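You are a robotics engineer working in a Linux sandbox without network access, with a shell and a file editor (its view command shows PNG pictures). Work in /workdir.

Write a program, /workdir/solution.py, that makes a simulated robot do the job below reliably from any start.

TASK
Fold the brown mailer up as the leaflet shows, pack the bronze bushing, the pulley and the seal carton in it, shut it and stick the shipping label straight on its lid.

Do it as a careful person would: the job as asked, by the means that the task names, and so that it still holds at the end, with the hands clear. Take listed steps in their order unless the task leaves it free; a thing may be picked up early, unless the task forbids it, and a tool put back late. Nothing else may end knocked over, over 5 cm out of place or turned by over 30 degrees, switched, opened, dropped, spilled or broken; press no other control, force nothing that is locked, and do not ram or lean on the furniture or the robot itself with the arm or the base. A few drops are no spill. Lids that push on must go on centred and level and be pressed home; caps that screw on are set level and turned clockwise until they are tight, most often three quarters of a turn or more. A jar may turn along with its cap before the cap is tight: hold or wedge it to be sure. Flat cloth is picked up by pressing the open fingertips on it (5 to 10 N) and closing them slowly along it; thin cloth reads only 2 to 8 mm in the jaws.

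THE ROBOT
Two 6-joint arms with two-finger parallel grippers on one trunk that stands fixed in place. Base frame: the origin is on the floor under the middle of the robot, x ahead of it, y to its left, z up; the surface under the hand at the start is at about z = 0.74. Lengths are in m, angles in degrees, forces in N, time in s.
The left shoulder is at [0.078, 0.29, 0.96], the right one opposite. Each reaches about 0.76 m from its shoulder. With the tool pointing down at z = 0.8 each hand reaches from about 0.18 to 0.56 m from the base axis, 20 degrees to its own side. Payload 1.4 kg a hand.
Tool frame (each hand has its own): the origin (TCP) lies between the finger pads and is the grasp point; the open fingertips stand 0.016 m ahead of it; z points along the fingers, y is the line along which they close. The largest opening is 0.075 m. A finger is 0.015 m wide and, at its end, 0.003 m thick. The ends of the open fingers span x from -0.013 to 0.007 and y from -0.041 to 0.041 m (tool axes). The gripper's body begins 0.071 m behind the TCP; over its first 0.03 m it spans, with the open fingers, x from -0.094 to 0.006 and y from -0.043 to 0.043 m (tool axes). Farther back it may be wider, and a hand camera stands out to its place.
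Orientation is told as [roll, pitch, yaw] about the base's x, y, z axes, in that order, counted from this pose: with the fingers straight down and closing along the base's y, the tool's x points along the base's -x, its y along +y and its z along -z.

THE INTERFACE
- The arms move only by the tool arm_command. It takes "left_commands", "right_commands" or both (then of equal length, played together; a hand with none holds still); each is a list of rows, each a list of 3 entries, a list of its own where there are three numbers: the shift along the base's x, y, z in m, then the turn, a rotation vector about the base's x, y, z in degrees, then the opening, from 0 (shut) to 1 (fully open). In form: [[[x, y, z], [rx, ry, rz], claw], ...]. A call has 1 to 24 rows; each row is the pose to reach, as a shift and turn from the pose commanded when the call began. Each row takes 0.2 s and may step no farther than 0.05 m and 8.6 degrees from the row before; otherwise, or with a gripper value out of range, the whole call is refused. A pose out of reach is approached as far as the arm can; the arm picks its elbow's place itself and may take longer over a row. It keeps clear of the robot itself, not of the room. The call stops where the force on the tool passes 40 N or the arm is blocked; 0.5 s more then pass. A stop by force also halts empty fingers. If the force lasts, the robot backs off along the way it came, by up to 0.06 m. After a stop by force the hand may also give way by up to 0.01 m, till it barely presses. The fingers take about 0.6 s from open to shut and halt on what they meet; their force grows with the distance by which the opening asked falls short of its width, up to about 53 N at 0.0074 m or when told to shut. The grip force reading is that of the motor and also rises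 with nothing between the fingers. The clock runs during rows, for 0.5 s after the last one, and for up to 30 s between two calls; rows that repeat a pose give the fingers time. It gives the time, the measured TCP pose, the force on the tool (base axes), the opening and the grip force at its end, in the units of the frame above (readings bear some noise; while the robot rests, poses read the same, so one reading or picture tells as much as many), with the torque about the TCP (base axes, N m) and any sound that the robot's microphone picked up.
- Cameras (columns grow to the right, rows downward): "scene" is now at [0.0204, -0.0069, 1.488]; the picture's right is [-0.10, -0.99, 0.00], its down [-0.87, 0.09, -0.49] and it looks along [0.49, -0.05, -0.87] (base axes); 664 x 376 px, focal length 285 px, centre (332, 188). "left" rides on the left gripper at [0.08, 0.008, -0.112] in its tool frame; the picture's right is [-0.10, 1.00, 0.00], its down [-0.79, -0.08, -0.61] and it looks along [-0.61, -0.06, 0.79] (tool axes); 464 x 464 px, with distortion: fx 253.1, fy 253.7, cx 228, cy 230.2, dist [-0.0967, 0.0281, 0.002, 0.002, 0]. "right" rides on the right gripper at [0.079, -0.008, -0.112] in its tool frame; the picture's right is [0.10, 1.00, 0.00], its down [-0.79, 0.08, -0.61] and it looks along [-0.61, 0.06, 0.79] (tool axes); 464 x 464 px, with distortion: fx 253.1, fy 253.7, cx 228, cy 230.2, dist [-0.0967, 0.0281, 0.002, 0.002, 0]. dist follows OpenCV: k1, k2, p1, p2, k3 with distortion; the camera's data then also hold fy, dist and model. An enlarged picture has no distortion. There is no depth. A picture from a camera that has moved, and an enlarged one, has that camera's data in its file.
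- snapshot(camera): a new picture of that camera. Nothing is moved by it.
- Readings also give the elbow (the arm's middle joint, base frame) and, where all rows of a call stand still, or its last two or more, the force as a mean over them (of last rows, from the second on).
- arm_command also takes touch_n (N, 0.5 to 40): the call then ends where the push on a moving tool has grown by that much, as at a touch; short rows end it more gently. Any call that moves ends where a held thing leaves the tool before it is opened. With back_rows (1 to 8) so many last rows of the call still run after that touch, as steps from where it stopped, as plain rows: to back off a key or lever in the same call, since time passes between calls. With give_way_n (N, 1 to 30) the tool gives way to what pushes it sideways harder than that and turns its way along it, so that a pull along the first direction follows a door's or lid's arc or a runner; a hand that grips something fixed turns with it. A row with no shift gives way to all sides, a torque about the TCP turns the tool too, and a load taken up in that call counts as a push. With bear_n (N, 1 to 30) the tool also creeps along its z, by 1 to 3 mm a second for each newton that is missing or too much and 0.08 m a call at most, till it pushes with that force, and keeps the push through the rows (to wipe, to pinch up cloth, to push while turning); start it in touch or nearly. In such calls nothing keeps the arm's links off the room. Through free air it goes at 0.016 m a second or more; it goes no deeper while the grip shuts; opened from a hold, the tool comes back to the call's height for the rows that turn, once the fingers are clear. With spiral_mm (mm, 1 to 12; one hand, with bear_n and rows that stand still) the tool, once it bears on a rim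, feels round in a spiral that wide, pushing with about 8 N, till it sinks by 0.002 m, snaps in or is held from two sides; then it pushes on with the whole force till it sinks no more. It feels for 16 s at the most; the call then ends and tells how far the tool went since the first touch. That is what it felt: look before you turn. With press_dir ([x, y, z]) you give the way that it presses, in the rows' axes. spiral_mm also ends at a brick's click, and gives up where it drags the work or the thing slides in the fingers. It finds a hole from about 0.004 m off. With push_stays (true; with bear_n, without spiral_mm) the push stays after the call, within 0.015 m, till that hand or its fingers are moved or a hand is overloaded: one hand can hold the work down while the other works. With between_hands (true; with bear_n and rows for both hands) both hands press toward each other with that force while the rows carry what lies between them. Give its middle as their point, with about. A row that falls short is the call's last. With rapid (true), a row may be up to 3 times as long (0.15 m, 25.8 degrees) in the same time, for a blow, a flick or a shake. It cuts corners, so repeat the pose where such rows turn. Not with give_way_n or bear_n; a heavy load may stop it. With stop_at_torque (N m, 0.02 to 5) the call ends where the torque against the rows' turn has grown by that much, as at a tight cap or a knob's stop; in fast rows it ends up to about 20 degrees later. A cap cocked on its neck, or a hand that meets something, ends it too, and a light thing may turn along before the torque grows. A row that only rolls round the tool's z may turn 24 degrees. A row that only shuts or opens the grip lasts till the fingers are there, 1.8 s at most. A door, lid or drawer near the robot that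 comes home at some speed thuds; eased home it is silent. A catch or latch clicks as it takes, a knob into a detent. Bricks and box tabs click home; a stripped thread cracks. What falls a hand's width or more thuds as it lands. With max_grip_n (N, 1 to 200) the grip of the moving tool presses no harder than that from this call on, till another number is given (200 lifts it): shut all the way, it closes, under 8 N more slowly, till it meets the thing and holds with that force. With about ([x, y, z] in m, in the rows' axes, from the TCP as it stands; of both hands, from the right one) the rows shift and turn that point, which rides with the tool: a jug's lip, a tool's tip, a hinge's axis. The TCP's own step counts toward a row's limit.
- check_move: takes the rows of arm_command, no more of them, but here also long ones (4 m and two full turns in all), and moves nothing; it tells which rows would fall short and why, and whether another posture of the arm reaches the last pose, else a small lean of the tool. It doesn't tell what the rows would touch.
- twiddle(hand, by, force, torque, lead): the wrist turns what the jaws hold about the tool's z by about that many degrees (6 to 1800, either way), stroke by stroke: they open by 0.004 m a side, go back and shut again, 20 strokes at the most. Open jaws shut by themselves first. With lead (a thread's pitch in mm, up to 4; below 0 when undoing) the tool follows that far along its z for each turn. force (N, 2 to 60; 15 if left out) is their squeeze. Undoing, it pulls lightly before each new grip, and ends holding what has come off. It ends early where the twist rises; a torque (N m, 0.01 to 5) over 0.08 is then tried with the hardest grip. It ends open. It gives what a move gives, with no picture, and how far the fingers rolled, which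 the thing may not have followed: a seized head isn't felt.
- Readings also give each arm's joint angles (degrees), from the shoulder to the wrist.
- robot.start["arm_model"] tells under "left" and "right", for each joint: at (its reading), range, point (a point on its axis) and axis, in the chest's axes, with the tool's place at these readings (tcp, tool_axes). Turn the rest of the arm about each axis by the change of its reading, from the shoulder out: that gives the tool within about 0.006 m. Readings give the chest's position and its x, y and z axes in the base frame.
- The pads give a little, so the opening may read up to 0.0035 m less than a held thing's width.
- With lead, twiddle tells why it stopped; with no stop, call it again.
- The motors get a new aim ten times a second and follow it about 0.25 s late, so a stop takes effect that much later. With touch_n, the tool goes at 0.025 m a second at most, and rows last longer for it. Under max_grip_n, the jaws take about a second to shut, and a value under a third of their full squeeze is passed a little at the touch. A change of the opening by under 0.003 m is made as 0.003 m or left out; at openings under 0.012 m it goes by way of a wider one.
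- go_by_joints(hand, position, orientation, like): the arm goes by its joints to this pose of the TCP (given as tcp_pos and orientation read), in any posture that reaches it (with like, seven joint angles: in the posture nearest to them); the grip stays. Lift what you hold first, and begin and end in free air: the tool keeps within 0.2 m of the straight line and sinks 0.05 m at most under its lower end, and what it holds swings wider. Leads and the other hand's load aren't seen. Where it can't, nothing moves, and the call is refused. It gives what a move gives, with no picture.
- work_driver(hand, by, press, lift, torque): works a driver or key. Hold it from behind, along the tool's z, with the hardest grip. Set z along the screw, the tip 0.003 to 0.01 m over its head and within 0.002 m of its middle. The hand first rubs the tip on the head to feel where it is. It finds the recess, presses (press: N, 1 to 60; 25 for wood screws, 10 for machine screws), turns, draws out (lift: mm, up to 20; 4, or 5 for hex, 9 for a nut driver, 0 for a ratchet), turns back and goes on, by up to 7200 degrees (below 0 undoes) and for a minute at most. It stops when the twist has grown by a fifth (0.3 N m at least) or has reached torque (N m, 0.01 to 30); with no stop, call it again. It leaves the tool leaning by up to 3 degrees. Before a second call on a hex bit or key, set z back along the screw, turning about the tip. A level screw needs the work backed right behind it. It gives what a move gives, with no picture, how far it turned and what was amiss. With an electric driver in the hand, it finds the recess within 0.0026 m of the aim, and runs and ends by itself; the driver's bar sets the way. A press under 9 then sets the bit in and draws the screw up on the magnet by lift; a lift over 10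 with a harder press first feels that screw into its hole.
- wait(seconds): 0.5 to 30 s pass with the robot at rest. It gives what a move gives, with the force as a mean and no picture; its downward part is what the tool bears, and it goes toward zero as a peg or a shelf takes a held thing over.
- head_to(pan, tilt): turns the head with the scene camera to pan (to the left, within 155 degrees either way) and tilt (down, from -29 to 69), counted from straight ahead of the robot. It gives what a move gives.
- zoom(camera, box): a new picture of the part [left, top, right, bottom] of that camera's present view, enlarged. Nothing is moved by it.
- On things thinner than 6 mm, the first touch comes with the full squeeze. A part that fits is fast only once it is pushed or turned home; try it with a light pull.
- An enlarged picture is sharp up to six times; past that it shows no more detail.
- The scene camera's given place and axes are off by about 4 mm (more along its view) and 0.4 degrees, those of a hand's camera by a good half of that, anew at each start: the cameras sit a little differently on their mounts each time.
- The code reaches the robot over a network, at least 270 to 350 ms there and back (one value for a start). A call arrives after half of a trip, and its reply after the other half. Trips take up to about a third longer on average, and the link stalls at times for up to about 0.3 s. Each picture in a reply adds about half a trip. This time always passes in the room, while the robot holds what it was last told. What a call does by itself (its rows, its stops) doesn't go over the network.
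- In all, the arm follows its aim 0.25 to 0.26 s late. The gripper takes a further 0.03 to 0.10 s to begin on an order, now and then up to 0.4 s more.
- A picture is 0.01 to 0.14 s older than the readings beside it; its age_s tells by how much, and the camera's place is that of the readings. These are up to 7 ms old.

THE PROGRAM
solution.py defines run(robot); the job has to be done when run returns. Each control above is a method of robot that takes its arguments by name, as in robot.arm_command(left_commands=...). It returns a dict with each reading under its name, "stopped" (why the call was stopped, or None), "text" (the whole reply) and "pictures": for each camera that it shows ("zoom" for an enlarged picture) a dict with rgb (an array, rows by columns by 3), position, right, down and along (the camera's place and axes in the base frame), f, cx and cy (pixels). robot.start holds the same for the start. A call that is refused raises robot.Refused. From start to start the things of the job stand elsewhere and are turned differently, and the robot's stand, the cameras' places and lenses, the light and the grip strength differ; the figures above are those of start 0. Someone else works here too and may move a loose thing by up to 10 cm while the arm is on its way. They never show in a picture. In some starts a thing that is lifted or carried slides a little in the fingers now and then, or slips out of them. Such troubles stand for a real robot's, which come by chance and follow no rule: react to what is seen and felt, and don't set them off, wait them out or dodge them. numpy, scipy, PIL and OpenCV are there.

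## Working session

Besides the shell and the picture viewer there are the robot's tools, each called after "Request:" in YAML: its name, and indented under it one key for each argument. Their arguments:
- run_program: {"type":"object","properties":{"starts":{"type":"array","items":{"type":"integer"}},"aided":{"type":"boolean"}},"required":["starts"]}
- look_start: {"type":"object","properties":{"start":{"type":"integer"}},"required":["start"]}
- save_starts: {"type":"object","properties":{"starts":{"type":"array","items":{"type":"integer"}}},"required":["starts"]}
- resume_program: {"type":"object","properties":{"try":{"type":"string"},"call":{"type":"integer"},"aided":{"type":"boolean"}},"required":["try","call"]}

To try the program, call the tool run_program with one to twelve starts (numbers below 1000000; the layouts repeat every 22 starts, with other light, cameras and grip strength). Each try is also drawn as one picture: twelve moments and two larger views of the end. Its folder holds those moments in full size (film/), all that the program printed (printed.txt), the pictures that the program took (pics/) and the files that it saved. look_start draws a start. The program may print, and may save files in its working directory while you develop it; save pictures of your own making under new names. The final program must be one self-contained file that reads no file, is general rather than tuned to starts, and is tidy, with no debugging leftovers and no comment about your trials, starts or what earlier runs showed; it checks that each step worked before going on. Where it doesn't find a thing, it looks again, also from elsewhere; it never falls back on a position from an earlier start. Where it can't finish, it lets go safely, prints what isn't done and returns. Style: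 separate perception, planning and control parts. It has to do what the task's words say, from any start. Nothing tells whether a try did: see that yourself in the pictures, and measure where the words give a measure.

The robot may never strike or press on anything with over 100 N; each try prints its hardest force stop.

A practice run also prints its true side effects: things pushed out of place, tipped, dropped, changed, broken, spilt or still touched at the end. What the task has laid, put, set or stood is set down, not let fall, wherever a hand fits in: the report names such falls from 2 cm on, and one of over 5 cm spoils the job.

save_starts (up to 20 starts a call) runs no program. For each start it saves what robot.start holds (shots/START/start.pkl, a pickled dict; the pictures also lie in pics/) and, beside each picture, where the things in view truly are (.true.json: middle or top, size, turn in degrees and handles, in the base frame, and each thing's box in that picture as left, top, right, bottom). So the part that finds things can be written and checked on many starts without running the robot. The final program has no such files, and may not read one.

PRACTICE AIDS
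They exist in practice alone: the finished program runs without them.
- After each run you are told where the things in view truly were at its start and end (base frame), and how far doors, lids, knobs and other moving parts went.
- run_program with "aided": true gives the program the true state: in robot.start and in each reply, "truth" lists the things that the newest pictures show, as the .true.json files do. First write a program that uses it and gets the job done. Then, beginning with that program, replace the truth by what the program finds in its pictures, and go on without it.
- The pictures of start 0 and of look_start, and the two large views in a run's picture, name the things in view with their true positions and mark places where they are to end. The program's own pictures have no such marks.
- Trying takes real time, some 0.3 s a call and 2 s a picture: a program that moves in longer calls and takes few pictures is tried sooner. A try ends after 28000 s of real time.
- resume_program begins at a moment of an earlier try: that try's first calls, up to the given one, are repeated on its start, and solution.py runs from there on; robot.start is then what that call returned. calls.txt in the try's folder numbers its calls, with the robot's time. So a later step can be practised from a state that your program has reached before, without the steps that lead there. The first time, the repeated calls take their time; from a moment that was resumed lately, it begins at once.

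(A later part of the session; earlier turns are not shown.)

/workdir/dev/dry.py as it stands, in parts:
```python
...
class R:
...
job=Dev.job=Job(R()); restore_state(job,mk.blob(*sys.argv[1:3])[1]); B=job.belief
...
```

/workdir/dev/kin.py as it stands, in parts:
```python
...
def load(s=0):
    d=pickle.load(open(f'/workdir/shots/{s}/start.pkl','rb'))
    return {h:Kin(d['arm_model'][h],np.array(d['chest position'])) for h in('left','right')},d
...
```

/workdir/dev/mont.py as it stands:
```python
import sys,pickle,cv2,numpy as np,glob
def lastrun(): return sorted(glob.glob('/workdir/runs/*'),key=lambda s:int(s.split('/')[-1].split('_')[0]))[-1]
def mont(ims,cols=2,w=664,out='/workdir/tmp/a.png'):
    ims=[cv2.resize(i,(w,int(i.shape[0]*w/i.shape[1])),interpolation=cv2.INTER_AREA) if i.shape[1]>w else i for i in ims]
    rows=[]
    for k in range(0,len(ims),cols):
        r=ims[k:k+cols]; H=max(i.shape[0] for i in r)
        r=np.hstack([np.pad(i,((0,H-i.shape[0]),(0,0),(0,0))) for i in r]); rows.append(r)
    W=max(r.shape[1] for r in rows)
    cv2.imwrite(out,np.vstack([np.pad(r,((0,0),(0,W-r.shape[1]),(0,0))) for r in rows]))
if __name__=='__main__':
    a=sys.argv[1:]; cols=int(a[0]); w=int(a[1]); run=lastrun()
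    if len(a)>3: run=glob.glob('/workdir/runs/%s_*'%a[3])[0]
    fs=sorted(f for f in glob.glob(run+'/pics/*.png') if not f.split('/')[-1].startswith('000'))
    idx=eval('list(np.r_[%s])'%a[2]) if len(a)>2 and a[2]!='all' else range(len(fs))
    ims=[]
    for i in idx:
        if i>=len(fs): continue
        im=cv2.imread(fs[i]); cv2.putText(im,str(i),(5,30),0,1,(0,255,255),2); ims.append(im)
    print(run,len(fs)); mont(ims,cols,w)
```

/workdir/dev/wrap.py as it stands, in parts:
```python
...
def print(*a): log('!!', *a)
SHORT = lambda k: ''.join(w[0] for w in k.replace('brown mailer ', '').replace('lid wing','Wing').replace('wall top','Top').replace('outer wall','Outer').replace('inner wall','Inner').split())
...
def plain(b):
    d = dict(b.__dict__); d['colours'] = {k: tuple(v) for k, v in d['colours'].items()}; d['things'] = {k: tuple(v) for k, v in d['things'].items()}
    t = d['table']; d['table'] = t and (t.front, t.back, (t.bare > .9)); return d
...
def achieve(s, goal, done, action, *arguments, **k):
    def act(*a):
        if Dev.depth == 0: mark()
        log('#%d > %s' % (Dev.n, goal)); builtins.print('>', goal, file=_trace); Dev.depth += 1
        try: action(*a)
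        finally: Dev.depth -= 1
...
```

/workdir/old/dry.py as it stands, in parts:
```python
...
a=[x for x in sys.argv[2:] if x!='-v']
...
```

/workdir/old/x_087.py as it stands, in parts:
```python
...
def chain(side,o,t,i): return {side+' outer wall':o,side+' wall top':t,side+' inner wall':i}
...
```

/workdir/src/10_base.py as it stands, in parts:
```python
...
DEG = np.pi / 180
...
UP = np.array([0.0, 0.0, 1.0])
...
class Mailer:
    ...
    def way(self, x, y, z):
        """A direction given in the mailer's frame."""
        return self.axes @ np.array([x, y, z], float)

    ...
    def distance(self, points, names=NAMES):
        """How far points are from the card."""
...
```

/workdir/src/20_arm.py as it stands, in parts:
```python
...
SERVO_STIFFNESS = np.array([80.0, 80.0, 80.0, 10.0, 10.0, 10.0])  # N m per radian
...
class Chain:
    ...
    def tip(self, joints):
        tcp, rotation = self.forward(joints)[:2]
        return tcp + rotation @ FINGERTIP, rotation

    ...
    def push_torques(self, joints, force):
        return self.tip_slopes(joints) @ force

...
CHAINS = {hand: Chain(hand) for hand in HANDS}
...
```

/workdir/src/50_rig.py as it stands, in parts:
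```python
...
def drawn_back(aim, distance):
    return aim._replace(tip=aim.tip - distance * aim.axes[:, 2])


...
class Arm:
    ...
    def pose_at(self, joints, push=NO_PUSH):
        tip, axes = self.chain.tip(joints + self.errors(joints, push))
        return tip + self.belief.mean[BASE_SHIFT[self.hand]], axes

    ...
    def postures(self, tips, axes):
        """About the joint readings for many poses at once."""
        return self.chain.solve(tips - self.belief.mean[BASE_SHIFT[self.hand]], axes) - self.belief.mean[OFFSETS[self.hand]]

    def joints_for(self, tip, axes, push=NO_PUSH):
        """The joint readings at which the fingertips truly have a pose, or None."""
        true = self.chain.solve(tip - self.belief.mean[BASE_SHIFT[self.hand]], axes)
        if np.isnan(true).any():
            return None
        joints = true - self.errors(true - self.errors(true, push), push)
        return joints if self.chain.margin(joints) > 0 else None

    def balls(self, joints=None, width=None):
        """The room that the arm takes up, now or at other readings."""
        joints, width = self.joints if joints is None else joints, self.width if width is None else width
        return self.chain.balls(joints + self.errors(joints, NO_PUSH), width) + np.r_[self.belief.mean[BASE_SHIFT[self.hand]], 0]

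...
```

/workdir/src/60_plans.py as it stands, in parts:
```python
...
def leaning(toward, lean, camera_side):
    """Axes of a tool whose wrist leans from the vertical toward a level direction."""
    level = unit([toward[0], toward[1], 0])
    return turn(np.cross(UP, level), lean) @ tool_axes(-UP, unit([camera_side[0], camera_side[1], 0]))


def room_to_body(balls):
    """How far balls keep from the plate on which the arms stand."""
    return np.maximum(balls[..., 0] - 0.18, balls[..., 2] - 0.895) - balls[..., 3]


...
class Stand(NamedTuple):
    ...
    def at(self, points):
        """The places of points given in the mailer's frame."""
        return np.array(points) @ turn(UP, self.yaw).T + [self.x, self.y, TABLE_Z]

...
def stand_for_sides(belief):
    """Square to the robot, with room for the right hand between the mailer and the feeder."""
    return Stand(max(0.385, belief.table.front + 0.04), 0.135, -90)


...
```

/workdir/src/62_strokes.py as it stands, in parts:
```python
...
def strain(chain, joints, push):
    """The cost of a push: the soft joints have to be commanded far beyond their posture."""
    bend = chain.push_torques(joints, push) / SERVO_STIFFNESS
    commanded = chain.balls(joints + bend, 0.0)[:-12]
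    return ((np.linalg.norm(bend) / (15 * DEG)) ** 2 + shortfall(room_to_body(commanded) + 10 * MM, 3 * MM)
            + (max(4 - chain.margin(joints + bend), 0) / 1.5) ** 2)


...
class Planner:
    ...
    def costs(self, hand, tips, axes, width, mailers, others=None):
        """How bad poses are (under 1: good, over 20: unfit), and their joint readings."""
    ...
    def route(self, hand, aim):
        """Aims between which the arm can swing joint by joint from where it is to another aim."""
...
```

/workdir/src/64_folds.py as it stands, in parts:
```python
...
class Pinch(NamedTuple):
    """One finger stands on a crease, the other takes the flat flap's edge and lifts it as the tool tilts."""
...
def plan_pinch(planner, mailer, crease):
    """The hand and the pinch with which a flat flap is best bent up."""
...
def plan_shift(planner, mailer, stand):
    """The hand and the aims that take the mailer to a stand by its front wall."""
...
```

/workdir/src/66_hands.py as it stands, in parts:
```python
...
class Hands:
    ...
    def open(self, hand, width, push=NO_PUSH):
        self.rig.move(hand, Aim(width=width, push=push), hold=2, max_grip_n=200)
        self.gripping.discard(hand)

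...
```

Request:
run_program:
  starts: [5]

```text
start 5: the program crashed; ended at 81 s after 206 calls; force stops 1, the hardest at 41 N; side effects: mp label feed is still touched; picture: runs/089_start5/film.png
truly, at the start (base frame, m): brown mailer middle [0.353, 0.16, 0.741], turned -91.0 degrees; bronze bushing middle [0.293, 0.471, 0.749], turned 61.0 degrees; brown mailer inside top [0.357, 0.16, 0.743], turned -91.0 degrees; pulley middle [0.457, 0.446, 0.748], turned 45.0 degrees; seal carton middle [0.604, 0.357, 0.748], turned 109.0 degrees; shipping label middle [0.375, -0.267, 0.815], turned -94.0 degrees; label feeder middle [0.423, -0.27, 0.777], turned -94.0 degrees; brown mailer left front ear middle [0.274, 0.275, 0.741], turned to -0.0 degrees (shut 90.0, open 0.0); brown mailer left outer wall middle [0.356, 0.285, 0.741], turned to -0.0 degrees (shut 90.0, open 0.0); brown mailer left wall top middle [0.357, 0.32, 0.741], turned to -0.0 degrees (shut 90.0, open 0.0); brown mailer left inner wall middle [0.358, 0.354, 0.741], turned to -0.0 degrees (shut 90.0, open 0.0); brown mailer front wall middle [0.27, 0.162, 0.741], turned to 0.0 degrees (shut 90.0, open 0.0); brown mailer left back ear middle [0.437, 0.271, 0.741], turned to 0.0 degrees (shut 90.0, open 0.0); brown mailer back wall middle [0.436, 0.158, 0.741], turned to -0.0 degrees (shut 90.0, open 0.0); brown mailer right front ear middle [0.269, 0.05, 0.741], turned to -0.0 degrees (shut 90.0, open 0.0); brown mailer left lid wing middle [0.52, 0.261, 0.741], turned to 0.0 degrees (shut 90.0, open 0.0)
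truly, at the end (base frame, m): brown mailer middle [0.353, 0.16, 0.741], turned -91.0 degrees; bronze bushing middle [0.293, 0.471, 0.749], turned 61.0 degrees; brown mailer inside top [0.357, 0.16, 0.743], turned -91.0 degrees; pulley middle [0.457, 0.446, 0.748], turned 45.0 degrees; seal carton middle [0.604, 0.357, 0.748], turned 109.0 degrees; shipping label middle [0.375, -0.267, 0.815], turned -94.0 degrees; label feeder middle [0.423, -0.27, 0.777], turned -94.0 degrees; brown mailer right inner wall middle [0.348, -0.033, 0.741], turned to -0.0 degrees (shut 90.0, open 0.0); brown mailer right wall top middle [0.349, 0.0, 0.741], turned to -0.0 degrees (shut 90.0, open 0.0); brown mailer right outer wall middle [0.35, 0.035, 0.741], turned to -0.0 degrees (shut 90.0, open 0.0); brown mailer right back ear middle [0.432, 0.046, 0.741], turned to 0.0 degrees (shut 90.0, open 0.0); brown mailer right front ear middle [0.269, 0.05, 0.741], turned to -0.0 degrees (shut 90.0, open 0.0); brown mailer left inner wall middle [0.358, 0.354, 0.741], turned to -0.0 degrees (shut 90.0, open 0.0); brown mailer right lid wing middle [0.515, 0.051, 0.741], turned to 0.0 degrees (shut 90.0, open 0.0); brown mailer left wall top middle [0.357, 0.32, 0.741], turned to -0.0 degrees (shut 90.0, open 0.0); brown mailer left front ear middle [0.274, 0.275, 0.741], turned to -0.0 degrees (shut 90.0, open 0.0)
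truly, parts that move: brown mailer left front ear turns from 90 (shut) to 0 (open) degrees: -0 at the start, -0 to -0 on the way, -0 at the end; brown mailer left outer wall turns from 90 (shut) to 0 (open) degrees: -0 at the start, -0 to -0 on the way, -0 at the end; brown mailer left wall top turns from 90 (shut) to 0 (open) degrees: -0 at the start, -0 to -0 on the way, -0 at the end; brown mailer left inner wall turns from 90 (shut) to 0 (open) degrees: -0 at the start, -0 to -0 on the way, -0 at the end; brown mailer front wall turns from 90 (shut) to 0 (open) degrees: 0 at the start, 0 to 0 on the way, 0 at the end; brown mailer left back ear turns from 90 (shut) to 0 (open) degrees: 0 at the start, 0 to 0 on the way, 0 at the end; brown mailer back wall turns from 90 (shut) to 0 (open) degrees: -0 at the start, -0 to -0 on the way, -0 at the end; brown mailer right front ear turns from 90 (shut) to 0 (open) degrees: -0 at the start, -0 to -0 on the way, -0 at the end
Traceback (most recent call last):
  File "solution.py", line 3014, in run
    rig.move('right', Aim(np.array([0.36, -0.2, 0.74])), Aim(push=-f * UP), step=4 * MM, hold=2); note('push')
    ~~~~~~~~^^^^^^^^^^^^^^^^^^^^^^^^^^^^^^^^^^^^^^^^^^^^^^^^^^^^^^^^^^^^^^^^^^^^^^^^^^^^^^^^^^^^
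  File "solution.py", line 1258, in move
    return self.move_together({hand: aims}, **options)
           ~~~~~~~~~~~~~~~~~~^^^^^^^^^^^^^^^^^^^^^^^^^
  File "solution.py", line 1255, in move_together
    return self.play({hand: rows[hand][1:] for hand in paths}, hold, **options)
           ~~~~~~~~~^^^^^^^^^^^^^^^^^^^^^^^^^^^^^^^^^^^^^^^^^^^^^^^^^^^^^^^^^^^
  File "solution.py", line 2929, in play
    try: return _play(s, rows, hold, may_slip, **o)
                ~~~~~^^^^^^^^^^^^^^^^^^^^^^^^^^^^^^
  File "solution.py", line 1209, in play
    raise Stopped(trouble)
<run_path>.Stopped: stopped in row 10 (right hand): the force on the tool passed its limit at 41 N (the readings are from after the stop); the commanded pose is now the measured one
```

```bash
cd /workdir && cat > tmp/body.py <<'E'
import sys; sys.path.insert(0,'/workdir/dev'); import mk; exec(mk.plain())
import pickle
D=pickle.load(open('/workdir/runs/089_start5/body.pkl','rb')); ch=CHAINS['right']
print(D[0][1][:700]); print(D[1][1][:400])
S=[]
for qs,t in D:
    rows=[int(x) for x in re.findall(r"row (\d+): the arm would meet the robot's body",t)]
    other_=re.findall(r"row (\d+): (?!the arm would meet the robot's body)",t)
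    if other_ and (not rows or int(other_[0])<rows[0]): continue
    S.append((qs,rows[0]-1 if rows else None))
print(len(S),sum(s[1] is None for s in S)); pickle.dump(S,open('/workdir/tmp/S.pkl','wb'))
from collections import defaultdict
G=defaultdict(list)
for qs,k in S:
    if k is None: b=ch.balls(qs[-1],0.)[:-12]; G['free'].append(round(1e3*room_to_body(b).min())); continue
    if k==0: G['first'].append(round(1e3*room_to_body(ch.balls(qs[0],0.)[:-12]).min())); continue
    b=ch.balls((qs[k]+qs[k-1])/2,0.)[:-12]; r=room_to_body(b); i=r.argmin(); G[i].append(tuple(np.round(1e3*np.r_[r[i],b[i,1:3]]).astype(int).tolist()))
for k,v in G.items(): print(k,len(v),sorted(v)[::max(1,len(v)//22)])
E
python3 tmp/body.py
```

```text
right hand would fall short: row 12, 13, 14, 15, 16, 17, 18 (row 12: the arm would meet the robot's body; short by 0.014 m and 0.0 degrees; no clear posture reaches the last pose from here)
right hand would fall short: row 13, 14, 15, 16, 17, 18 (row 13: the arm would meet the robot's body; short by 0.009 m and 0.0 degrees; no clear posture reaches the last pose from here)
200 3
94 82 [(-84, -56, 742), (-57, 129, 736), (-42, -117, 873), (-37, 0, 878), (-36, 110, 879), (-32, -108, 873), (-31, -134, 870), (-30, -238, 802), (-29, -164, 828), (-27, -117, 801), (-26, -161, 871), (-25, -162, 787), (-24, -166, 826), (-22, -231, 842), (-21, -71, 791), (-21, 106, 894), (-20, -50, 863), (-19, -33, 803), (-19, 64, 843), (-18, -120, 809), (-18, 81, 823), (-16, -28, 810), (-15, -200, 824), (-15, -125, 872), (-14, -127, 801), (-13, 59, 841), (-11, -167, 833), (-4, 179, 811)]
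99 3 [(-48, -21, 883), (-42, -8, 895), (-41, 26, 896)]
22 1 [(-26, -154, 876)]
69 16 [(-36, -71, 873), (-32, 102, 877), (-30, 88, 793), (-30, 150, 846), (-28, 127, 830), (-27, -107, 820), (-26, 38, 750), (-26, 206, 857), (-25, 94, 798), (-24, 62, 825), (-23, -141, 849), (-22, -101, 831), (-21, -54, 861), (-21, 85, 825), (-20, -149, 822), (-16, -132, 860)]
87 1 [(-26, 71, 897)]
78 1 [(-29, -100, 880)]
88 1 [(-34, -163, 892)]
97 22 [(-32, 6, 894), (-30, -181, 896), (-28, -181, 892), (-26, -155, 893), (-25, -233, 886), (-23, -134, 887), (-23, 134, 914), (-23, 139, 886), (-19, -331, 879), (-18, -331, 919), (-18, -198, 871), (-16, -83, 871), (-16, -57, 850), (-15, -155, 864), (-15, -149, 877), (-14, -278, 872), (-13, -57, 860), (-10, -111, 826), (-10, 110, 879), (-10, 111, 874), (-9, 3, 854), (-7, 53, 823)]
96 30 [(-50, 19, 884), (-48, 116, 887), (-44, 38, 879), (-43, -39, 888), (-43, 14, 892), (-40, -151, 890), (-37, -50, 898), (-37, 148, 866), (-36, 121, 853), (-36, 122, 879), (-34, -29, 871), (-33, 182, 872), (-32, 159, 878), (-31, -164, 866), (-29, -30, 857), (-29, 128, 854), (-28, 64, 875), (-28, 110, 907), (-28, 131, 839), (-26, -94, 856), (-26, -94, 909), (-25, -77, 888), (-25, 24, 787), (-23, 55, 834), (-22, 78, 855), (-20, 27, 858), (-20, 188, 853), (-15, 7, 904), (-13, 8, 781), (-11, -2, 787)]
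98 2 [(-36, 34, 891), (-35, 101, 891)]
61 3 [(-26, -110, 881), (-24, -203, 884), (-22, -34, 879)]
82 5 [(-33, -51, 876), (-27, -161, 882), (-26, -108, 868), (-26, 31, 879), (-23, -162, 819)]
85 7 [(-33, -173, 865), (-33, -110, 876), (-32, -189, 877), (-31, -60, 810), (-31, -48, 878), (-29, 90, 838), (-20, -190, 847)]
20 2 [(-27, -24, 867), (-23, -146, 872)]
32 4 [(-39, 42, 868), (-34, 99, 868), (-31, -150, 877), (-29, -112, 860)]
23 1 [(-32, 51, 865)]
free 3 [-84, -31, -22]
27 2 [(-29, 73, 876), (-28, 154, 876)]
57 5 [(-32, -98, 867), (-32, 93, 868), (-27, -227, 875), (-26, -251, 879), (-25, -62, 867)]
28 1 [(-30, -32, 878)]
24 3 [(-32, -135, 871), (-28, -105, 868), (-25, -192, 869)]
73 2 [(-40, -24, 869), (-33, 192, 876)]
30 1 [(-30, -136, 877)]
53 1 [(-28, 94, 864)]
31 1 [(-31, -20, 876)]
```

```bash
cd /workdir && cat > tmp/dbg.py <<'E'
h,p=plan_pinch(job.planner,job.mailer,'right inner wall'); a=job.rig.arms[h]
for tilt in (-3,10,20,36):
  for f in (0,11,22):
    aim=p.aim(tilt,.075,push=-f*UP); w=a.joints_for(aim.tip,aim.axes,aim.push); c=w+a.chain.push_torques(w,aim.push)/SERVO_STIFFNESS
    b=a.chain.balls(c,.075); r=room_to_body(b[:-12]); i=r.argmin(); print(tilt,f,'room %.0f'%(r[i]*1e3),i,np.round(b[i]*1e3),np.round(c/DEG),np.round(a.chain.tip(c)[0]*1e3))
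sys.exit()
E
python3 dev/dry.py 088_start8 407 8 "exec(open('/workdir/tmp/dbg.py').read())" | cut -c1-200; cat > tmp/b2.py <<'E'
import sys; sys.path.insert(0,'/workdir/dev'); import mk; exec(mk.plain())
import pickle
S=pickle.load(open('/workdir/tmp/S.pkl','rb')); ch=CHAINS['right']
for qs,k in S:
    if k:
        b=ch.balls((qs[k]+qs[k-1])/2,0.)[:-12]; r=room_to_body(b); i=r.argmin()
        if r[i]>-.016: t,R=ch.tip(qs[k]); print(round(r[i]*1e3),i,np.round(b[i,:3]*1e3),'tip',np.round(t*1e3),'z',np.round(R[:,2],1),'x',np.round(R[:,0],1))
E
python3 tmp/b2.py | sort -n | tail -24
```

```text
-15 94 [185. 152. 824.] tip [285.  82. 735.] z [ 0.4 -0.2 -0.9] x [-0.7  0.6 -0.4]
-15 96 [205.   7. 904.] tip [315.  -1. 758.] z [ 0.7 -0.2 -0.6] x [-0.4  0.6 -0.7]
-15 97 [ 207. -149.  877.] tip [ 330. -202.  675.] z [ 0.7 -0.5 -0.5] x [-0.3  0.5 -0.8]
-15 97 [ 207. -155.  864.] tip [360.   8. 737.] z [ 0.8  0.4 -0.5] x [-0.5  0.8 -0.1]
-14 94 [ 186. -127.  801.] tip [ 255. -199.  686.] z [ 0.2 -0.1 -1. ] x [-0.7  0.7 -0.2]
-14 94 [ 186. -135.  828.] tip [ 210. -214.  697.] z [ 0.1 -0.  -1. ] x [-0.3  1.  -0. ]
-14 97 [ 208. -278.  872.] tip [ 330. -179.  677.] z [ 0.5  0.6 -0.6] x [-0.4 -0.4 -0.8]
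-13 94 [ 187. -128.  811.] tip [ 300. -122.  711.] z [ 0.4  0.4 -0.8] x [-0.8  0.6 -0.1]
-13 94 [187.  59. 841.] tip [300.  25. 748.] z [ 0.3 -0.3 -0.9] x [-0.9 -0.1 -0.3]
-13 94 [187. -23. 822.] tip [315. -77. 767.] z [ 0.5 -0.6 -0.6] x [-0.9 -0.4 -0.3]
-13 96 [207.   8. 781.] tip [345. -91. 715.] z [ 0.7 -0.4 -0.6] x [ 0.3 -0.5  0.8]
-13 97 [209. -57. 860.] tip [360. -75. 680.] z [ 0.8 -0.  -0.6] x [-0.1 -1.  -0.1]
-12 94 [188. -37. 821.] tip [285. -50. 705.] z [ 0.2  0.  -1. ] x [-1.   0.2 -0.2]
-12 94 [188. -51. 855.] tip [ 315. -120.  816.] z [ 0.6 -0.4 -0.7] x [-0.7  0.2 -0.7]
-11 94 [ 189. -167.  833.] tip [ 315. -194.  758.] z [ 0.5 -0.5 -0.7] x [-0.8 -0.5 -0.3]
-11 94 [189. -94. 851.] tip [ 270. -176.  752.] z [ 0.3 -0.1 -0.9] x [-0.5  0.8 -0.3]
-11 96 [209.  -2. 787.] tip [315. -93. 669.] z [ 0.5 -0.4 -0.8] x [ 0.7 -0.4  0.6]
-10 94 [190. -79. 825.] tip [315. -22. 766.] z [ 0.5  0.7 -0.5] x [-0.9  0.5 -0.2]
-10 97 [ 212. -111.  826.] tip [360.  35. 677.] z [ 0.6  0.6 -0.4] x [ 0.  -0.6 -0.8]
-10 97 [212. 110. 879.] tip [345. 166. 679.] z [ 0.8 -0.  -0.6] x [-0.4  0.7 -0.6]
-10 97 [212. 111. 874.] tip [360. 114. 693.] z [ 0.9  0.  -0.5] x [-0.3 -0.8 -0.5]
-9 97 [213.   3. 854.] tip [360. 109. 683.] z [ 0.7  0.4 -0.5] x [-0.2 -0.6 -0.8]
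-7 97 [215.  53. 823.] tip [360. 211. 690.] z [ 0.5  0.6 -0.6] x [ 0.9 -0.3  0.4]
-4 94 [196. 179. 811.] tip [270. 157. 679.] z [ 0.2  0.3 -0.9] x [-0.6  0.8  0.1]Traceback (most recent call last):
  File "/workdir/dev/dry.py", line 9, in <module>
    job=Dev.job=Job(R()); restore_state(job,mk.blob(*sys.argv[1:3])[1]); B=job.belief
                                            ~~~~~~~^^^^^^^^^^^^^^^^
  File "/workdir/dev/mk.py", line 6, in blob
    d=(glob.glob('/workdir/runs/%s'%run)+glob.glob('/workdir/runs/%s_*'%run))[0]; return d,pickle.load(open(d+'/marks.pkl','rb'))[mark]
                                                                                           ~~~~~~~~~~~~~~~~~~~~~~~~~~~~~~~~~~~~~~^^^^^^
KeyError: '407'
```

```bash
cd /workdir && sed -i 's/        if Dev.depth == 0: mark()/        mark()/' dev/wrap.py && sed -i '1i job.belief.mean[:2]+=[-.006,-.010]' tmp/dbg.py && python3 dev/dry.py 088_start8 371 8 "exec(open('/workdir/tmp/dbg.py').read())" | cut -c1-200; grep -n "" runs/088_start8/calls.txt | sed -n 410,416p | cut -c1-250
```

```text
pinch left [163. -28.] z [0.0, 0.0, -1.0] tilt 36 cost 4.0
!! -3 0 room 79 94 [279. -81. 878.  20.] [48. 72. 42. 71. 91. 50.] [353. -66. 742.]
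!! -3 11 room 77 94 [277. -76. 838.  20.] [48. 76. 44. 67. 93. 50.] [351. -55. 703.]
!! -3 22 room 73 94 [273. -70. 799.  20.] [48. 80. 46. 64. 95. 51.] [348. -42. 665.]
!! 10 0 room 79 94 [279. -50. 885.  20.] [44. 58. 68. 49. 82. 47.] [353. -67. 749.]
!! 10 11 room 72 94 [272. -39. 848.  20.] [44. 62. 70. 48. 86. 47.] [345. -42. 710.]
!! 10 22 room 64 94 [264. -26. 813.  20.] [44. 66. 72. 47. 90. 47.] [335. -15. 675.]
!! 20 0 room 79 94 [279. -26. 886.  20.] [42. 52. 82. 36. 74. 46.] [353. -66. 754.]
!! 20 11 room 69 94 [269. -12. 850.  20.] [42. 56. 84. 36. 80. 45.] [340. -33. 712.]
!! 20 22 room 57 94 [257.   4. 817.  20.] [42. 59. 86. 37. 85. 44.] [325.   2. 677.]
!! 36 0 room 79 94 [279.  12. 878.  20.] [37. 47. 98. 15. 61. 45.] [354. -62. 762.]
!! 36 11 room 65 94 [265.  27. 843.  20.] [ 37.  50. 100.  18.  68.  43.] [335. -23. 713.]
!! 36 22 room 48 94 [248.  45. 813.  20.] [ 37.  54. 102.  21.  75.  42.] [314.  19. 673.]
410:410 946.2 s arm_command
411:411 947.4 s arm_command
412:412 949.8 s arm_command
413:413 950.8 s arm_command
414:414 951.8 s arm_command
415:415 953.2 s arm_command
416:416 954.5 s wait
```

```bash
cd /workdir && cat > tmp/dbg.py <<'E'
job.belief.mean[:2]+=[-.006,-.010]; m=job.mailer; out=m.way(1,0,0); al=np.cross(out,UP); a=job.rig.arms['right']
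for side,lean in ((1,20),(-1,-20)):
 p=Pinch(m.at(163,-28,2.8),out,.0626,leaning(side*al,lean,side*al),36); print(np.round(p.axes[:,2]@m.axes,2))
 for tilt in (-3,20,36):
  for f in (0,22):
    aim=p.aim(tilt,.075,push=-f*UP); w=a.joints_for(aim.tip,aim.axes,aim.push)
    if w is None: continue
    c=w+a.chain.push_torques(w,aim.push)/SERVO_STIFFNESS
    b=a.chain.balls(c,.075); r=room_to_body(b[:-12]); i=r.argmin(); print(tilt,f,'room %.0f'%(r[i]*1e3),i,np.round(b[i]*1e3),np.round(c/DEG),np.round(a.chain.tip(c)[0]*1e3), 'strain %.1f'%strain(a.chain,w,aim.push))
sys.exit()
E
python3 dev/dry.py 088_start8 371 8 "exec(open('/workdir/tmp/dbg.py').read())" | cut -c1-200; grep -a "would meet" runs/088_start5/log.txt | cut -c1-330
```

```text
!! [-0.   0.3 -0.9]
!! -3 0 room 32 94 [232. -74. 841.  20.] [ 38.  31. 121.  11.  99.  40.] [351. -70. 741.] strain 0.0
!! -3 22 room -7 94 [ 193. -105.  819.   20.] [ 38.  37. 124.  16.  99.  39.] [ 290. -119.  697.] strain 0.3
!! 20 0 room 31 94 [231. -33. 849.  20.] [ 47.  42.  98.  40. 117.  46.] [350. -69. 754.] strain 0.0
!! 20 22 room 13 94 [213. -35. 813.  20.] [ 47.  48. 101.  35. 110.  48.] [317. -70. 703.] strain 0.5
!! 36 0 room 30 94 [230.  -5. 844.  20.] [ 51.  55.  77.  64. 126.  53.] [349. -66. 763.] strain 0.0
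!! 36 22 room 23 94 [223.  19. 789.  20.] [ 51.  61.  80.  51. 116.  56.] [332. -36. 691.] strain 1.2
!! [-0.   0.3 -0.9]
!! 36 0 room 29 96 [249.  24. 891.  40.] [  60.   49.   98.   56.  124. -117.] [349. -70. 763.] strain 5.2
!! 36 22 room 18 66 [212.   2. 753.  14.] [  60.   55.  100.   47.  108. -121.] [303. -63. 689.] strain 21.9
    #367 EXTRA {'right hand out of reach, approached as far as the arm can': "row 2 (row 2: the arm would meet the robot's body; short by 0.012 m and 6.0 degrees)"}
  !! Trouble with the right inner wall: right hand out of reach, approached as far as the arm can: row 2 (row 2: the arm would meet the robot's body; short by 0.012 m and 6.0 degrees)
  #369 EXTRA {'right hand out of reach, approached as far as the arm can': "row 1 (row 1: the arm would meet the robot's body; short by 0.016 m and 5.0 degrees)"}
  #370 EXTRA {'right hand out of reach, approached as far as the arm can': "row 1 (row 1: the arm would meet the robot's body; short by 0.007 m and 2.0 degrees)"}
  #374 EXTRA {'right hand out of reach, approached as far as the arm can': "row 1 (row 1: the arm would meet the robot's body; short by 0.026 m and 2.0 degrees)"}
  #375 EXTRA {'right hand out of reach, approached as far as the arm can': "row 1 (row 1: the arm would meet the robot's body; short by 0.01 m and 2.0 degrees)"}
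  #376 EXTRA {'right hand out of reach, approached as far as the arm can': "row 1 (row 1: the arm would meet the robot's body; short by 0.009 m and 2.0 degrees)"}
  #377 EXTRA {'right hand out of reach, approached as far as the arm can': "row 1 (row 1: the arm would meet the robot's body; short by 0.033 m and 2.0 degrees)"}
  #378 EXTRA {'right hand out of reach, approached as far as the arm can': "row 1 (row 1: the arm would meet the robot's body; short by 0.01 m and 2.0 degrees)"}
  #379 EXTRA {'right hand out of reach, approached as far as the arm can': "row 1 (row 1: the arm would meet the robot's body; short by 0.009 m and 2.0 degrees)"}
    #388 EXTRA {'right hand out of reach, approached as far as the arm can': "row 8 (row 8: the arm would meet the robot's body; short by 0.003 m and 0.0 degrees)"}
  !! Trouble with the right inner wall: right hand out of reach, approached as far as the arm can: row 8 (row 8: the arm would meet the robot's body; short by 0.003 m and 0.0 degrees)
  #389 EXTRA {'right hand out of reach, approached as far as the arm can': "row 1 (row 1: the arm would meet the robot's body; short by 0.009 m and 2.0 degrees)"}
  #390 EXTRA {'right hand out of reach, approached as far as the arm can': "row 1 (row 1: the arm would meet the robot's body; short by 0.008 m and 2.0 degrees)"}
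  #394 EXTRA {'right hand out of reach, approached as far as the arm can': "row 1 (row 1: the arm would meet the robot's body; short by 0.025 m and 2.0 degrees)"}
    #409 EXTRA {'left hand out of reach, approached as far as the arm can': "row 7 (row 7: the arm would meet the robot's body; short by 0.004 m and 1.0 degrees)", 'stops so far': '1, the hardest at 40 N'}
  !! Trouble with the right inner wall: left hand out of reach, approached as far as the arm can: row 7 (row 7: the arm would meet the robot's body; short by 0.004 m and 1.0 degrees)
  #411 EXTRA {'left hand out of reach, approached as far as the arm can': "row 1 (row 1: the arm would meet the robot's body; short by 0.012 m and 2.0 degrees)", 'stops so far': '1, the hardest at 40 N'}
  #412 EXTRA {'left hand out of reach, approached as far as the arm can': "row 1 (row 1: the arm would meet the robot's body; short by 0.008 m and 2.0 degrees)", 'stops so far': '1, the hardest at 40 N'}
```

```bash
cd /workdir && cat > tmp/dbg.py <<'E'
m=job.mailer; P=job.planner; print({SHORT(k):round(v) for k,v in m.angles.items() if abs(v)>3}, m.origin, m.yaw)
hand,aims=plan_shift(P,m,stand_for_sides(job.belief)); aim=drawn_back(aims[0],.05); arm=job.rig.arms[hand]
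r=P.route(hand,aim); print([np.round(a.tip*1e3) for a in r])
c=[arm.postures(p.tip,p.axes) for p in [arm.aim()]+r]
for a,b in zip(c,c[1:]):
    for q in np.linspace(a,b,9):
        t,R=arm.pose_at(q); B=arm.balls(q,.04); d=m.distance(B[:,:3])-B[:,3]; print(np.round(q/DEG),np.round(t*1e3),'%.0f'%(d.min()*1e3),d.argmin(),'%.1f'%P.costs(hand,t[None],R[None],.04,[m])[0][0])
sys.exit()
E
python3 dev/dry.py 088_start10 222 8 "exec(open('/workdir/tmp/dbg.py').read())" | cut -c1-200; python3 dev/mont.py 2 664 "44,45,53,55" 088_start10 2>&1 | tail -1
```

```text
!! {'fw': 96, 'bw': 89, 'l': -27, 'tf': 21, 'lfe': -34, 'lbe': -35, 'rfe': -38, 'rbe': -45} [ 0.4 -0.   0.7] -42.39497682691501
plan left z [0.0, 0.0, -1.0] x [-1.0, 0.0, 0.0] cost 0.0
!! [array([300., 320., 950.]), array([316., -50., 830.])]
!! [-41.  12.  93.  75.  89. -23.] [259. 499. 959.] 320 103 0.1
!! [-36.  11.  95.  75.  89. -20.] [271. 477. 958.] 305 103 0.0
!! [-32.  10.  96.  74.  89. -18.] [281. 455. 957.] 299 103 0.0
!! [-27.   9.  98.  74.  89. -16.] [289. 433. 956.] 296 103 0.0
!! [-22.   8.  99.  73.  89. -14.] [295. 410. 954.] 289 91 0.0
!! [-18.   7. 100.  73.  89. -12.] [299. 387. 953.] 227 82 0.0
!! [-13.   6. 102.  73.  89.  -9.] [301. 364. 952.] 198 78 0.0
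!! [ -8.   5. 103.  72.  89.  -7.] [300. 342. 950.] 180 78 0.0
!! [ -4.   4. 105.  72.  89.  -5.] [298. 320. 949.] 158 63 0.0
!! [ -4.   4. 105.  72.  89.  -5.] [298. 320. 949.] 158 63 0.0
!! [ 3. 10. 99. 71. 89. -3.] [326. 287. 943.] 131 59 0.0
!! [10. 16. 93. 71. 89. -2.] [349. 248. 935.] 103 52 0.0
!! [18. 22. 87. 70. 89.  0.] [366. 203. 924.] 68 48 0.0
!! [25. 28. 82. 70. 89.  2.] [374. 154. 910.] 21 60 0.0
!! [32. 35. 76. 69. 89.  4.] [374. 103. 893.] 4 65 1.8
!! [39. 41. 70. 69. 89.  5.] [363.  51. 874.] -12 32 64.8
!! [46. 47. 64. 69. 89.  7.] [344.  -1. 852.] 44 32 0.0
!! [53. 53. 59. 68. 89.  9.] [315. -49. 828.] 28 3 0.0
IndexError: list index out of range
```

```bash
cd /workdir && sed -i "s#run=glob.glob('/workdir/runs/%s_\*'%a\[3\])\[0\]#run=(glob.glob('/workdir/runs/%s'%a[3])+glob.glob('/workdir/runs/%s_*'%a[3]))[0]#" dev/mont.py && cat src/30_belief.py | sed -n 1,180p && cat src/55_eyes.py | sed -n 1,125p
```

```text
# ======================================================================================
# Perception: one estimate of the mailer, the cameras and the arms' reading errors
# ======================================================================================


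class Camera:
    def __init__(self, picture, position, axes):
        self.picture, self.position, self.axes = picture, position, axes
        self.height, self.width = picture["rgb"].shape[:2]

    def project(self, points):
        local = (points - self.position) @ self.axes
        depth = np.maximum(local[..., 2], 1e-3)
        x, y = local[..., 0] / depth, local[..., 1] / depth
        if "dist" in self.picture:
            k1, k2, p1, p2, _ = self.picture["dist"]
            r2 = np.minimum(x * x + y * y, 2.5)
            gain = 1 + k1 * r2 + k2 * r2 * r2
            x, y = (x * gain + 2 * p1 * x * y + p2 * (r2 + 2 * x * x),
                    y * gain + p1 * (r2 + 2 * y * y) + 2 * p2 * x * y)
        f = self.picture["f"]
        return np.stack([self.picture["cx"] + f * x, self.picture["cy"] + self.picture.get("fy", f) * y], -1)

    def back_project(self, pixel, height):
        """The place at a height that a pixel shows."""
        f = self.picture["f"]
        matrix = np.array([[f, 0, self.picture["cx"]], [0, self.picture.get("fy", f), self.picture["cy"]], [0, 0, 1]], float)
        level = cv2.undistortPoints(np.array([[pixel]], float), matrix, np.array(self.picture.get("dist", [0] * 5), float))
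        ray = self.axes @ np.r_[level[0, 0], 1]
        return self.position + ray * (height - self.position[2]) / min(ray[2], -1e-3)

    def scale_at(self, place):
        """Pixels per metre."""
        return self.picture["f"] / max((place - self.position) @ self.axes[:, 2], 1e-3)

    def shows(self, pixels, border=3):
        return ((pixels >= border) & (pixels <= [self.width - 1 - border, self.height - 1 - border])).all(-1)

    def moved(self, twist, centre):
        rotation = exp_rot(twist[:3])
        return Camera(self.picture, rotation @ (self.position - centre) + centre + twist[3:], rotation @ self.axes)


class View:
    """A picture with the arms' readings at that moment."""

    def __init__(self, name, picture, joints, widths):
        self.name, self.picture, self.joints, self.widths = name, picture, joints, widths
        self.position = np.array(picture["position"], float)
        axes = np.column_stack([picture["right"], picture["down"], picture["along"]])
        self.axes = Rotation.from_matrix(axes).as_matrix()
        logs = np.log(cv2.GaussianBlur(picture["rgb"].astype(np.float32), (0, 0), 0.6) + 4)
        self.light = logs[..., 1]
        self.warmth = cv2.GaussianBlur(logs[..., 0] - logs[..., 2], (0, 0), 1.0)
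        self.yellow = cv2.GaussianBlur(2 * logs[..., 1] - logs[..., 0] - logs[..., 2], (0, 0), 1.0)


class Colours(NamedTuple):
    """How lit card looks to one camera, and how yellow the table is."""
    light: float
    warmth: float
    yellow: float
    table_yellow: float


def read(image, pixels):
    return map_coordinates(image, [pixels[..., 1], pixels[..., 0]], order=1, mode="nearest")


PLACEMENT, ANGLES, SCENE_MOUNT = slice(0, 6), slice(6, 22), slice(22, 28)
OFFSETS = {"left": slice(28, 34), "right": slice(46, 52)}
FLEX = {"left": slice(34, 40), "right": slice(52, 58)}
HAND_MOUNT = {"left": slice(40, 46), "right": slice(58, 64)}
BASE_SHIFT = {"left": slice(64, 67), "right": slice(67, 70)}
STATE_SIZE = 70


class Belief:
    """Mean and covariance of the mailer's place and folds, the camera mounts and the joints' errors."""

    def __init__(self):
        self.mean, spread = np.zeros(STATE_SIZE), np.zeros(STATE_SIZE)
        self.mean[2] = TABLE_Z
        spread[PLACEMENT] = [0.01, 0.01, 0.1 * MM, 0.03 * DEG, 0.03 * DEG, 3 * DEG]
        spread[ANGLES] = 0.05 * DEG
        spread[SCENE_MOUNT] = [0.4 * DEG] * 3 + [5 * MM] * 3
        for hand in HANDS:
            spread[OFFSETS[hand]] = 2.5 * DEG
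            self.mean[FLEX[hand]] = np.array([0.08, 0.08, 0.08, 0.3, 0.3, 0.3]) * DEG
            spread[FLEX[hand]] = np.array([0.01, 0.08, 0.1, 0.25, 0.2, 0.01]) * DEG
            spread[HAND_MOUNT[hand]] = [0.25 * DEG] * 3 + [2.5 * MM] * 3
            spread[BASE_SHIFT[hand]] = 6 * MM
        self.cov = np.diag(spread ** 2)
        self.colours = {}  # by camera
        self.springy = set()  # creases that have been bent and that nothing holds
        self.seen = self.mean[:ANGLES.stop].copy()  # the mailer at the last look
        self.table = None
        self.things = {}  # sightings of what stands on the table or in the mailer, by name

    def mailer(self, state=None):
        state = self.mean if state is None else state
        return Mailer(state[PLACEMENT], state[ANGLES])

    def loosen(self, index, spread, value=None):
        """Forget what was known of one number."""
        self.cov[index, :] = self.cov[:, index] = 0
        self.cov[index, index] = spread ** 2
        if value is not None:
            self.mean[index] = value

    def expect_place(self, shift, degrees, centre=None, yaw=None):
        for axis in (0, 1):
            self.loosen(axis, shift, None if centre is None else centre[axis])
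        self.loosen(5, degrees * DEG, None if yaw is None else yaw * DEG)

    def expect_fold(self, crease, spread, angle=None):
        self.loosen(ANGLES.start + CREASES.index(crease), spread * DEG, None if angle is None else angle * DEG)

    def expect(self, folds):
        """Creases are about to be worked; the next look has to tell whether they rest at these angles."""
        self.springy |= set(folds)
        for crease, angle in folds.items():
            self.expect_fold(crease, 10, angle)

    def hold_fast(self, folds):
        """Creases are locked at these angles."""
        self.springy -= set(folds)
        for crease, angle in folds.items():
            self.expect_fold(crease, 0.05, angle)
            self.seen[ANGLES.start + CREASES.index(crease)] = angle * DEG

    def trust(self, state, shift, degrees, folds):
        """Take the mailer to be near a state: within a shift, a turn, and at most so many degrees at springy creases."""
        self.expect_place(shift, degrees, state[:2], state[5] / DEG)
        for crease, angle, spread in zip(CREASES, state[ANGLES] / DEG, self.spread()[ANGLES] / DEG):
            self.expect_fold(crease, folds if spread > 4.5 else 2 if crease in self.springy else 0.05, angle)

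    def spread(self):
        return np.sqrt(np.diag(self.cov))

    def fix_calibration(self):
        """From now on pictures tell of the mailer alone."""
        for index in range(ANGLES.stop, STATE_SIZE):
            self.loosen(index, 1e-5)

    def joint_errors(self, hand, joints, state=None):
        """True joint angles less those read, for an arm that bears only its own weight."""
        state = self.mean if state is None else state
        return state[OFFSETS[hand]] + state[FLEX[hand]] * CHAINS[hand].weight_torques(joints)

    def camera(self, view, state=None, play=np.zeros(6)):
        """The true camera of a view, and how its turn and shift depend on the state and the joints' play."""
        state = self.mean if state is None else state
        slopes = np.zeros((6, STATE_SIZE))
        if view.name == "scene":
            slopes[:, SCENE_MOUNT] = np.eye(6)
            camera = Camera(view.picture, view.position, view.axes)
            return camera.moved(state[SCENE_MOUNT] + 0.1 * play, view.position), slopes, 0.1 * np.eye(6)
        chain, joints = CHAINS[view.name], view.joints[view.name]
        read_tcp, read_axes = chain.forward(joints)[:2]
        tcp, axes, points, joint_axes = chain.forward(joints + self.joint_errors(view.name, joints, state) + play)
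        mount = state[HAND_MOUNT[view.name]]
        position = tcp + axes @ (read_axes.T @ (view.position - read_tcp) + mount[3:])
        by_joint = np.vstack([joint_axes.T, np.cross(joint_axes, position - points).T])
        slopes[:, OFFSETS[view.name]] = by_joint
        slopes[:, FLEX[view.name]] = by_joint * chain.weight_torques(joints)
        slopes[:, HAND_MOUNT[view.name]] = np.kron(np.eye(2), axes)
        slopes[3:, BASE_SHIFT[view.name]] = np.eye(3)
        position = position + state[BASE_SHIFT[view.name]]
        return Camera(view.picture, position, axes @ exp_rot(mount[:3]) @ read_axes.T @ view.axes), slopes, by_joint

    def robot_balls(self, view, state=None):
        state = self.mean if state is None else state
        return np.vstack([
            CHAINS[hand].balls(joints + self.joint_errors(hand, joints, state), view.widths[hand])
            + np.r_[state[BASE_SHIFT[hand]], 0]
            for hand, joints in view.joints.items()
        ])



# ======================================================================================
# Perception in action: taking the pictures that the estimate needs
# ======================================================================================

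HEAD_TILT = 56.0


class Eyes:
    def __init__(self, rig, belief):
        self.rig, self.belief = rig, belief
        self.overview = None

    def survey(self, pan=0.0, tilt=HEAD_TILT):
        self.rig.turn_head(pan, tilt)
        self.overview = self.rig.view("scene")
        return self.overview

    def view_of(self, points, margin):
        """An enlarged picture of the scene that holds some points and a margin round them."""
        camera = self.belief.camera(self.overview)[0]
        pixels, border = camera.project(points), margin * camera.scale_at(points.mean(0))
        size = np.array([camera.width, camera.height])
        return self.rig.view("scene", np.r_[np.clip(pixels.min(0) - border, 0, size - 20), np.clip(pixels.max(0) + border, 20, size)])

    def fit_flat(self, view, start=None, reaches=(8, 5, 3, 2)):
        """Take a view of the flat blank into the estimate if its edges fit."""
        mean, cov, matches = fit_edges(self.belief, [view], start, reaches)
        if match_share(matches) < 0.6:
            return False
        self.belief.mean, self.belief.cov, self.belief.seen = mean, cov, mean[:ANGLES.stop].copy()
        return True

    def find_flat_blank(self):
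        for pan, tilt in ((0, HEAD_TILT), (0, HEAD_TILT + 6), (12, HEAD_TILT), (-12, HEAD_TILT)):
            centre = search_flat_blank(self.belief, self.survey(pan, tilt))[1]
            view = self.view_of(np.array([[*centre, TABLE_Z]]), 0.27)
            self.belief.expect_place(0.02, 5, *search_flat_blank(self.belief, view)[1:])
            if self.fit_flat(view):
                self.belief.colours["scene"] = colours_round_blank(self.belief, view)
                self.belief.table = Table(self.belief, self.overview)
                return
        raise Failure("the flat mailer was not found")

    def calibrate_with(self, hand):
        """Learn an arm's errors from its camera's view of the flat blank. Returns the colours seen, or None."""
        view = self.rig.view(hand)
        if self.fit_flat(view, align_hand_view(self.belief, view), (5, 3, 2)):
            return colours_round_blank(self.belief, view)
        return None

    def look(self, polish=True):
        """Bring the estimate of the mailer up to date."""
        belief = self.belief
        for margin in (0.03, 0.13, 0.05):
            belief.expect_place(0.01, 3)
            view = self.view_of(np.vstack([corners_of(belief.mailer(state)) for state in (belief.mean, belief.seen)]), margin)
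            search = ShapeSearch(belief, view)
            state = self.fitted(view, search.best(belief.seen), 4)
            if polish:
                state = self.fitted(view, search.polished(state), 1.5)
            misfit = search.misfit(state)
            if misfit < 400 and search.camera.shows(search.camera.project(corners_of(belief.mailer(state))), 0).all():
                break
            belief.mean[:ANGLES.stop] = state
            belief.expect({crease: None for crease in belief.springy})
        belief.trust(state, 0.01, 3, 2)
        belief.seen = state
        if misfit > 4000:
            raise Failure("the mailer does not look as it should")

    def glance(self):
        """Bring the mailer's place up to date; hands may hide or bend parts of it."""
        belief = self.belief
        for margin in (0.03, 0.13):
            near = copy.deepcopy(belief)
            near.trust(belief.mean[:ANGLES.stop], 0.01, 3, 2)
            view = self.view_of(corners_of(belief.mailer()), margin)
            state = self.fitted(view, ShapeSearch(near, view).best(belief.seen), 2)
            moved = np.linalg.norm(state[:2] - belief.mean[:2])
            belief.mean[PLACEMENT] = belief.seen[PLACEMENT] = state[PLACEMENT]
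            if moved < margin:
                return

    def fitted(self, view, state, folds):
        """A state of the mailer, refined by its edges."""
        near = copy.deepcopy(self.belief)
        near.trust(state, 0.003, 1, folds)
        return fit_edges(near, [view], None, (5, 3, 2))[0][:ANGLES.stop]

    def spot(self, name, near, reach=0.05):
        """A close look at a thing that should be near a place."""
        view = self.view_of(near[None], reach + 0.06)
        sighting = find_thing(name, self.belief, view, near, reach)
        return facing_feeder(sighting, self.belief, view) if name == LABEL and near[2] > FEEDER_TOP - MM else sighting

    def find(self, name):
        """Seek a thing where it was, then all over the table, then also with the head turned."""
        belief = self.belief
        height, side = (FEEDER_TOP, -1) if name == LABEL else (TABLE_Z, 1)

        def guesses():
            if name in belief.things:
                yield belief.things[name].place
            for pan in (0, 25 * side):
                if pan:
                    self.survey(pan)
                for y in (0.35 * side, 0.0, -0.35 * side):
                    zone = np.array([(belief.table.front + belief.table.back) / 2, y, height])
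                    yield find_thing(name, belief, self.view_of(zone[None], 0.26), zone, 0.34).place

        pose = self.overview
        sighting = next((found for found in (self.spot(name, near) for near in guesses()) if found.quality > 0.6), None)
        if self.overview is not pose:
            self.survey()
        if sighting is None:
            raise Failure(f"the {name} was not found")
        belief.things[name] = sighting
        return sighting

    def sight_from(self, hand, name, near, reach):
        """A thing as a hand's camera sees it, or None."""
        sighting = find_thing(name, self.belief, self.rig.view(hand), near, reach)
        return sighting if sighting.quality > 0.5 else None
```

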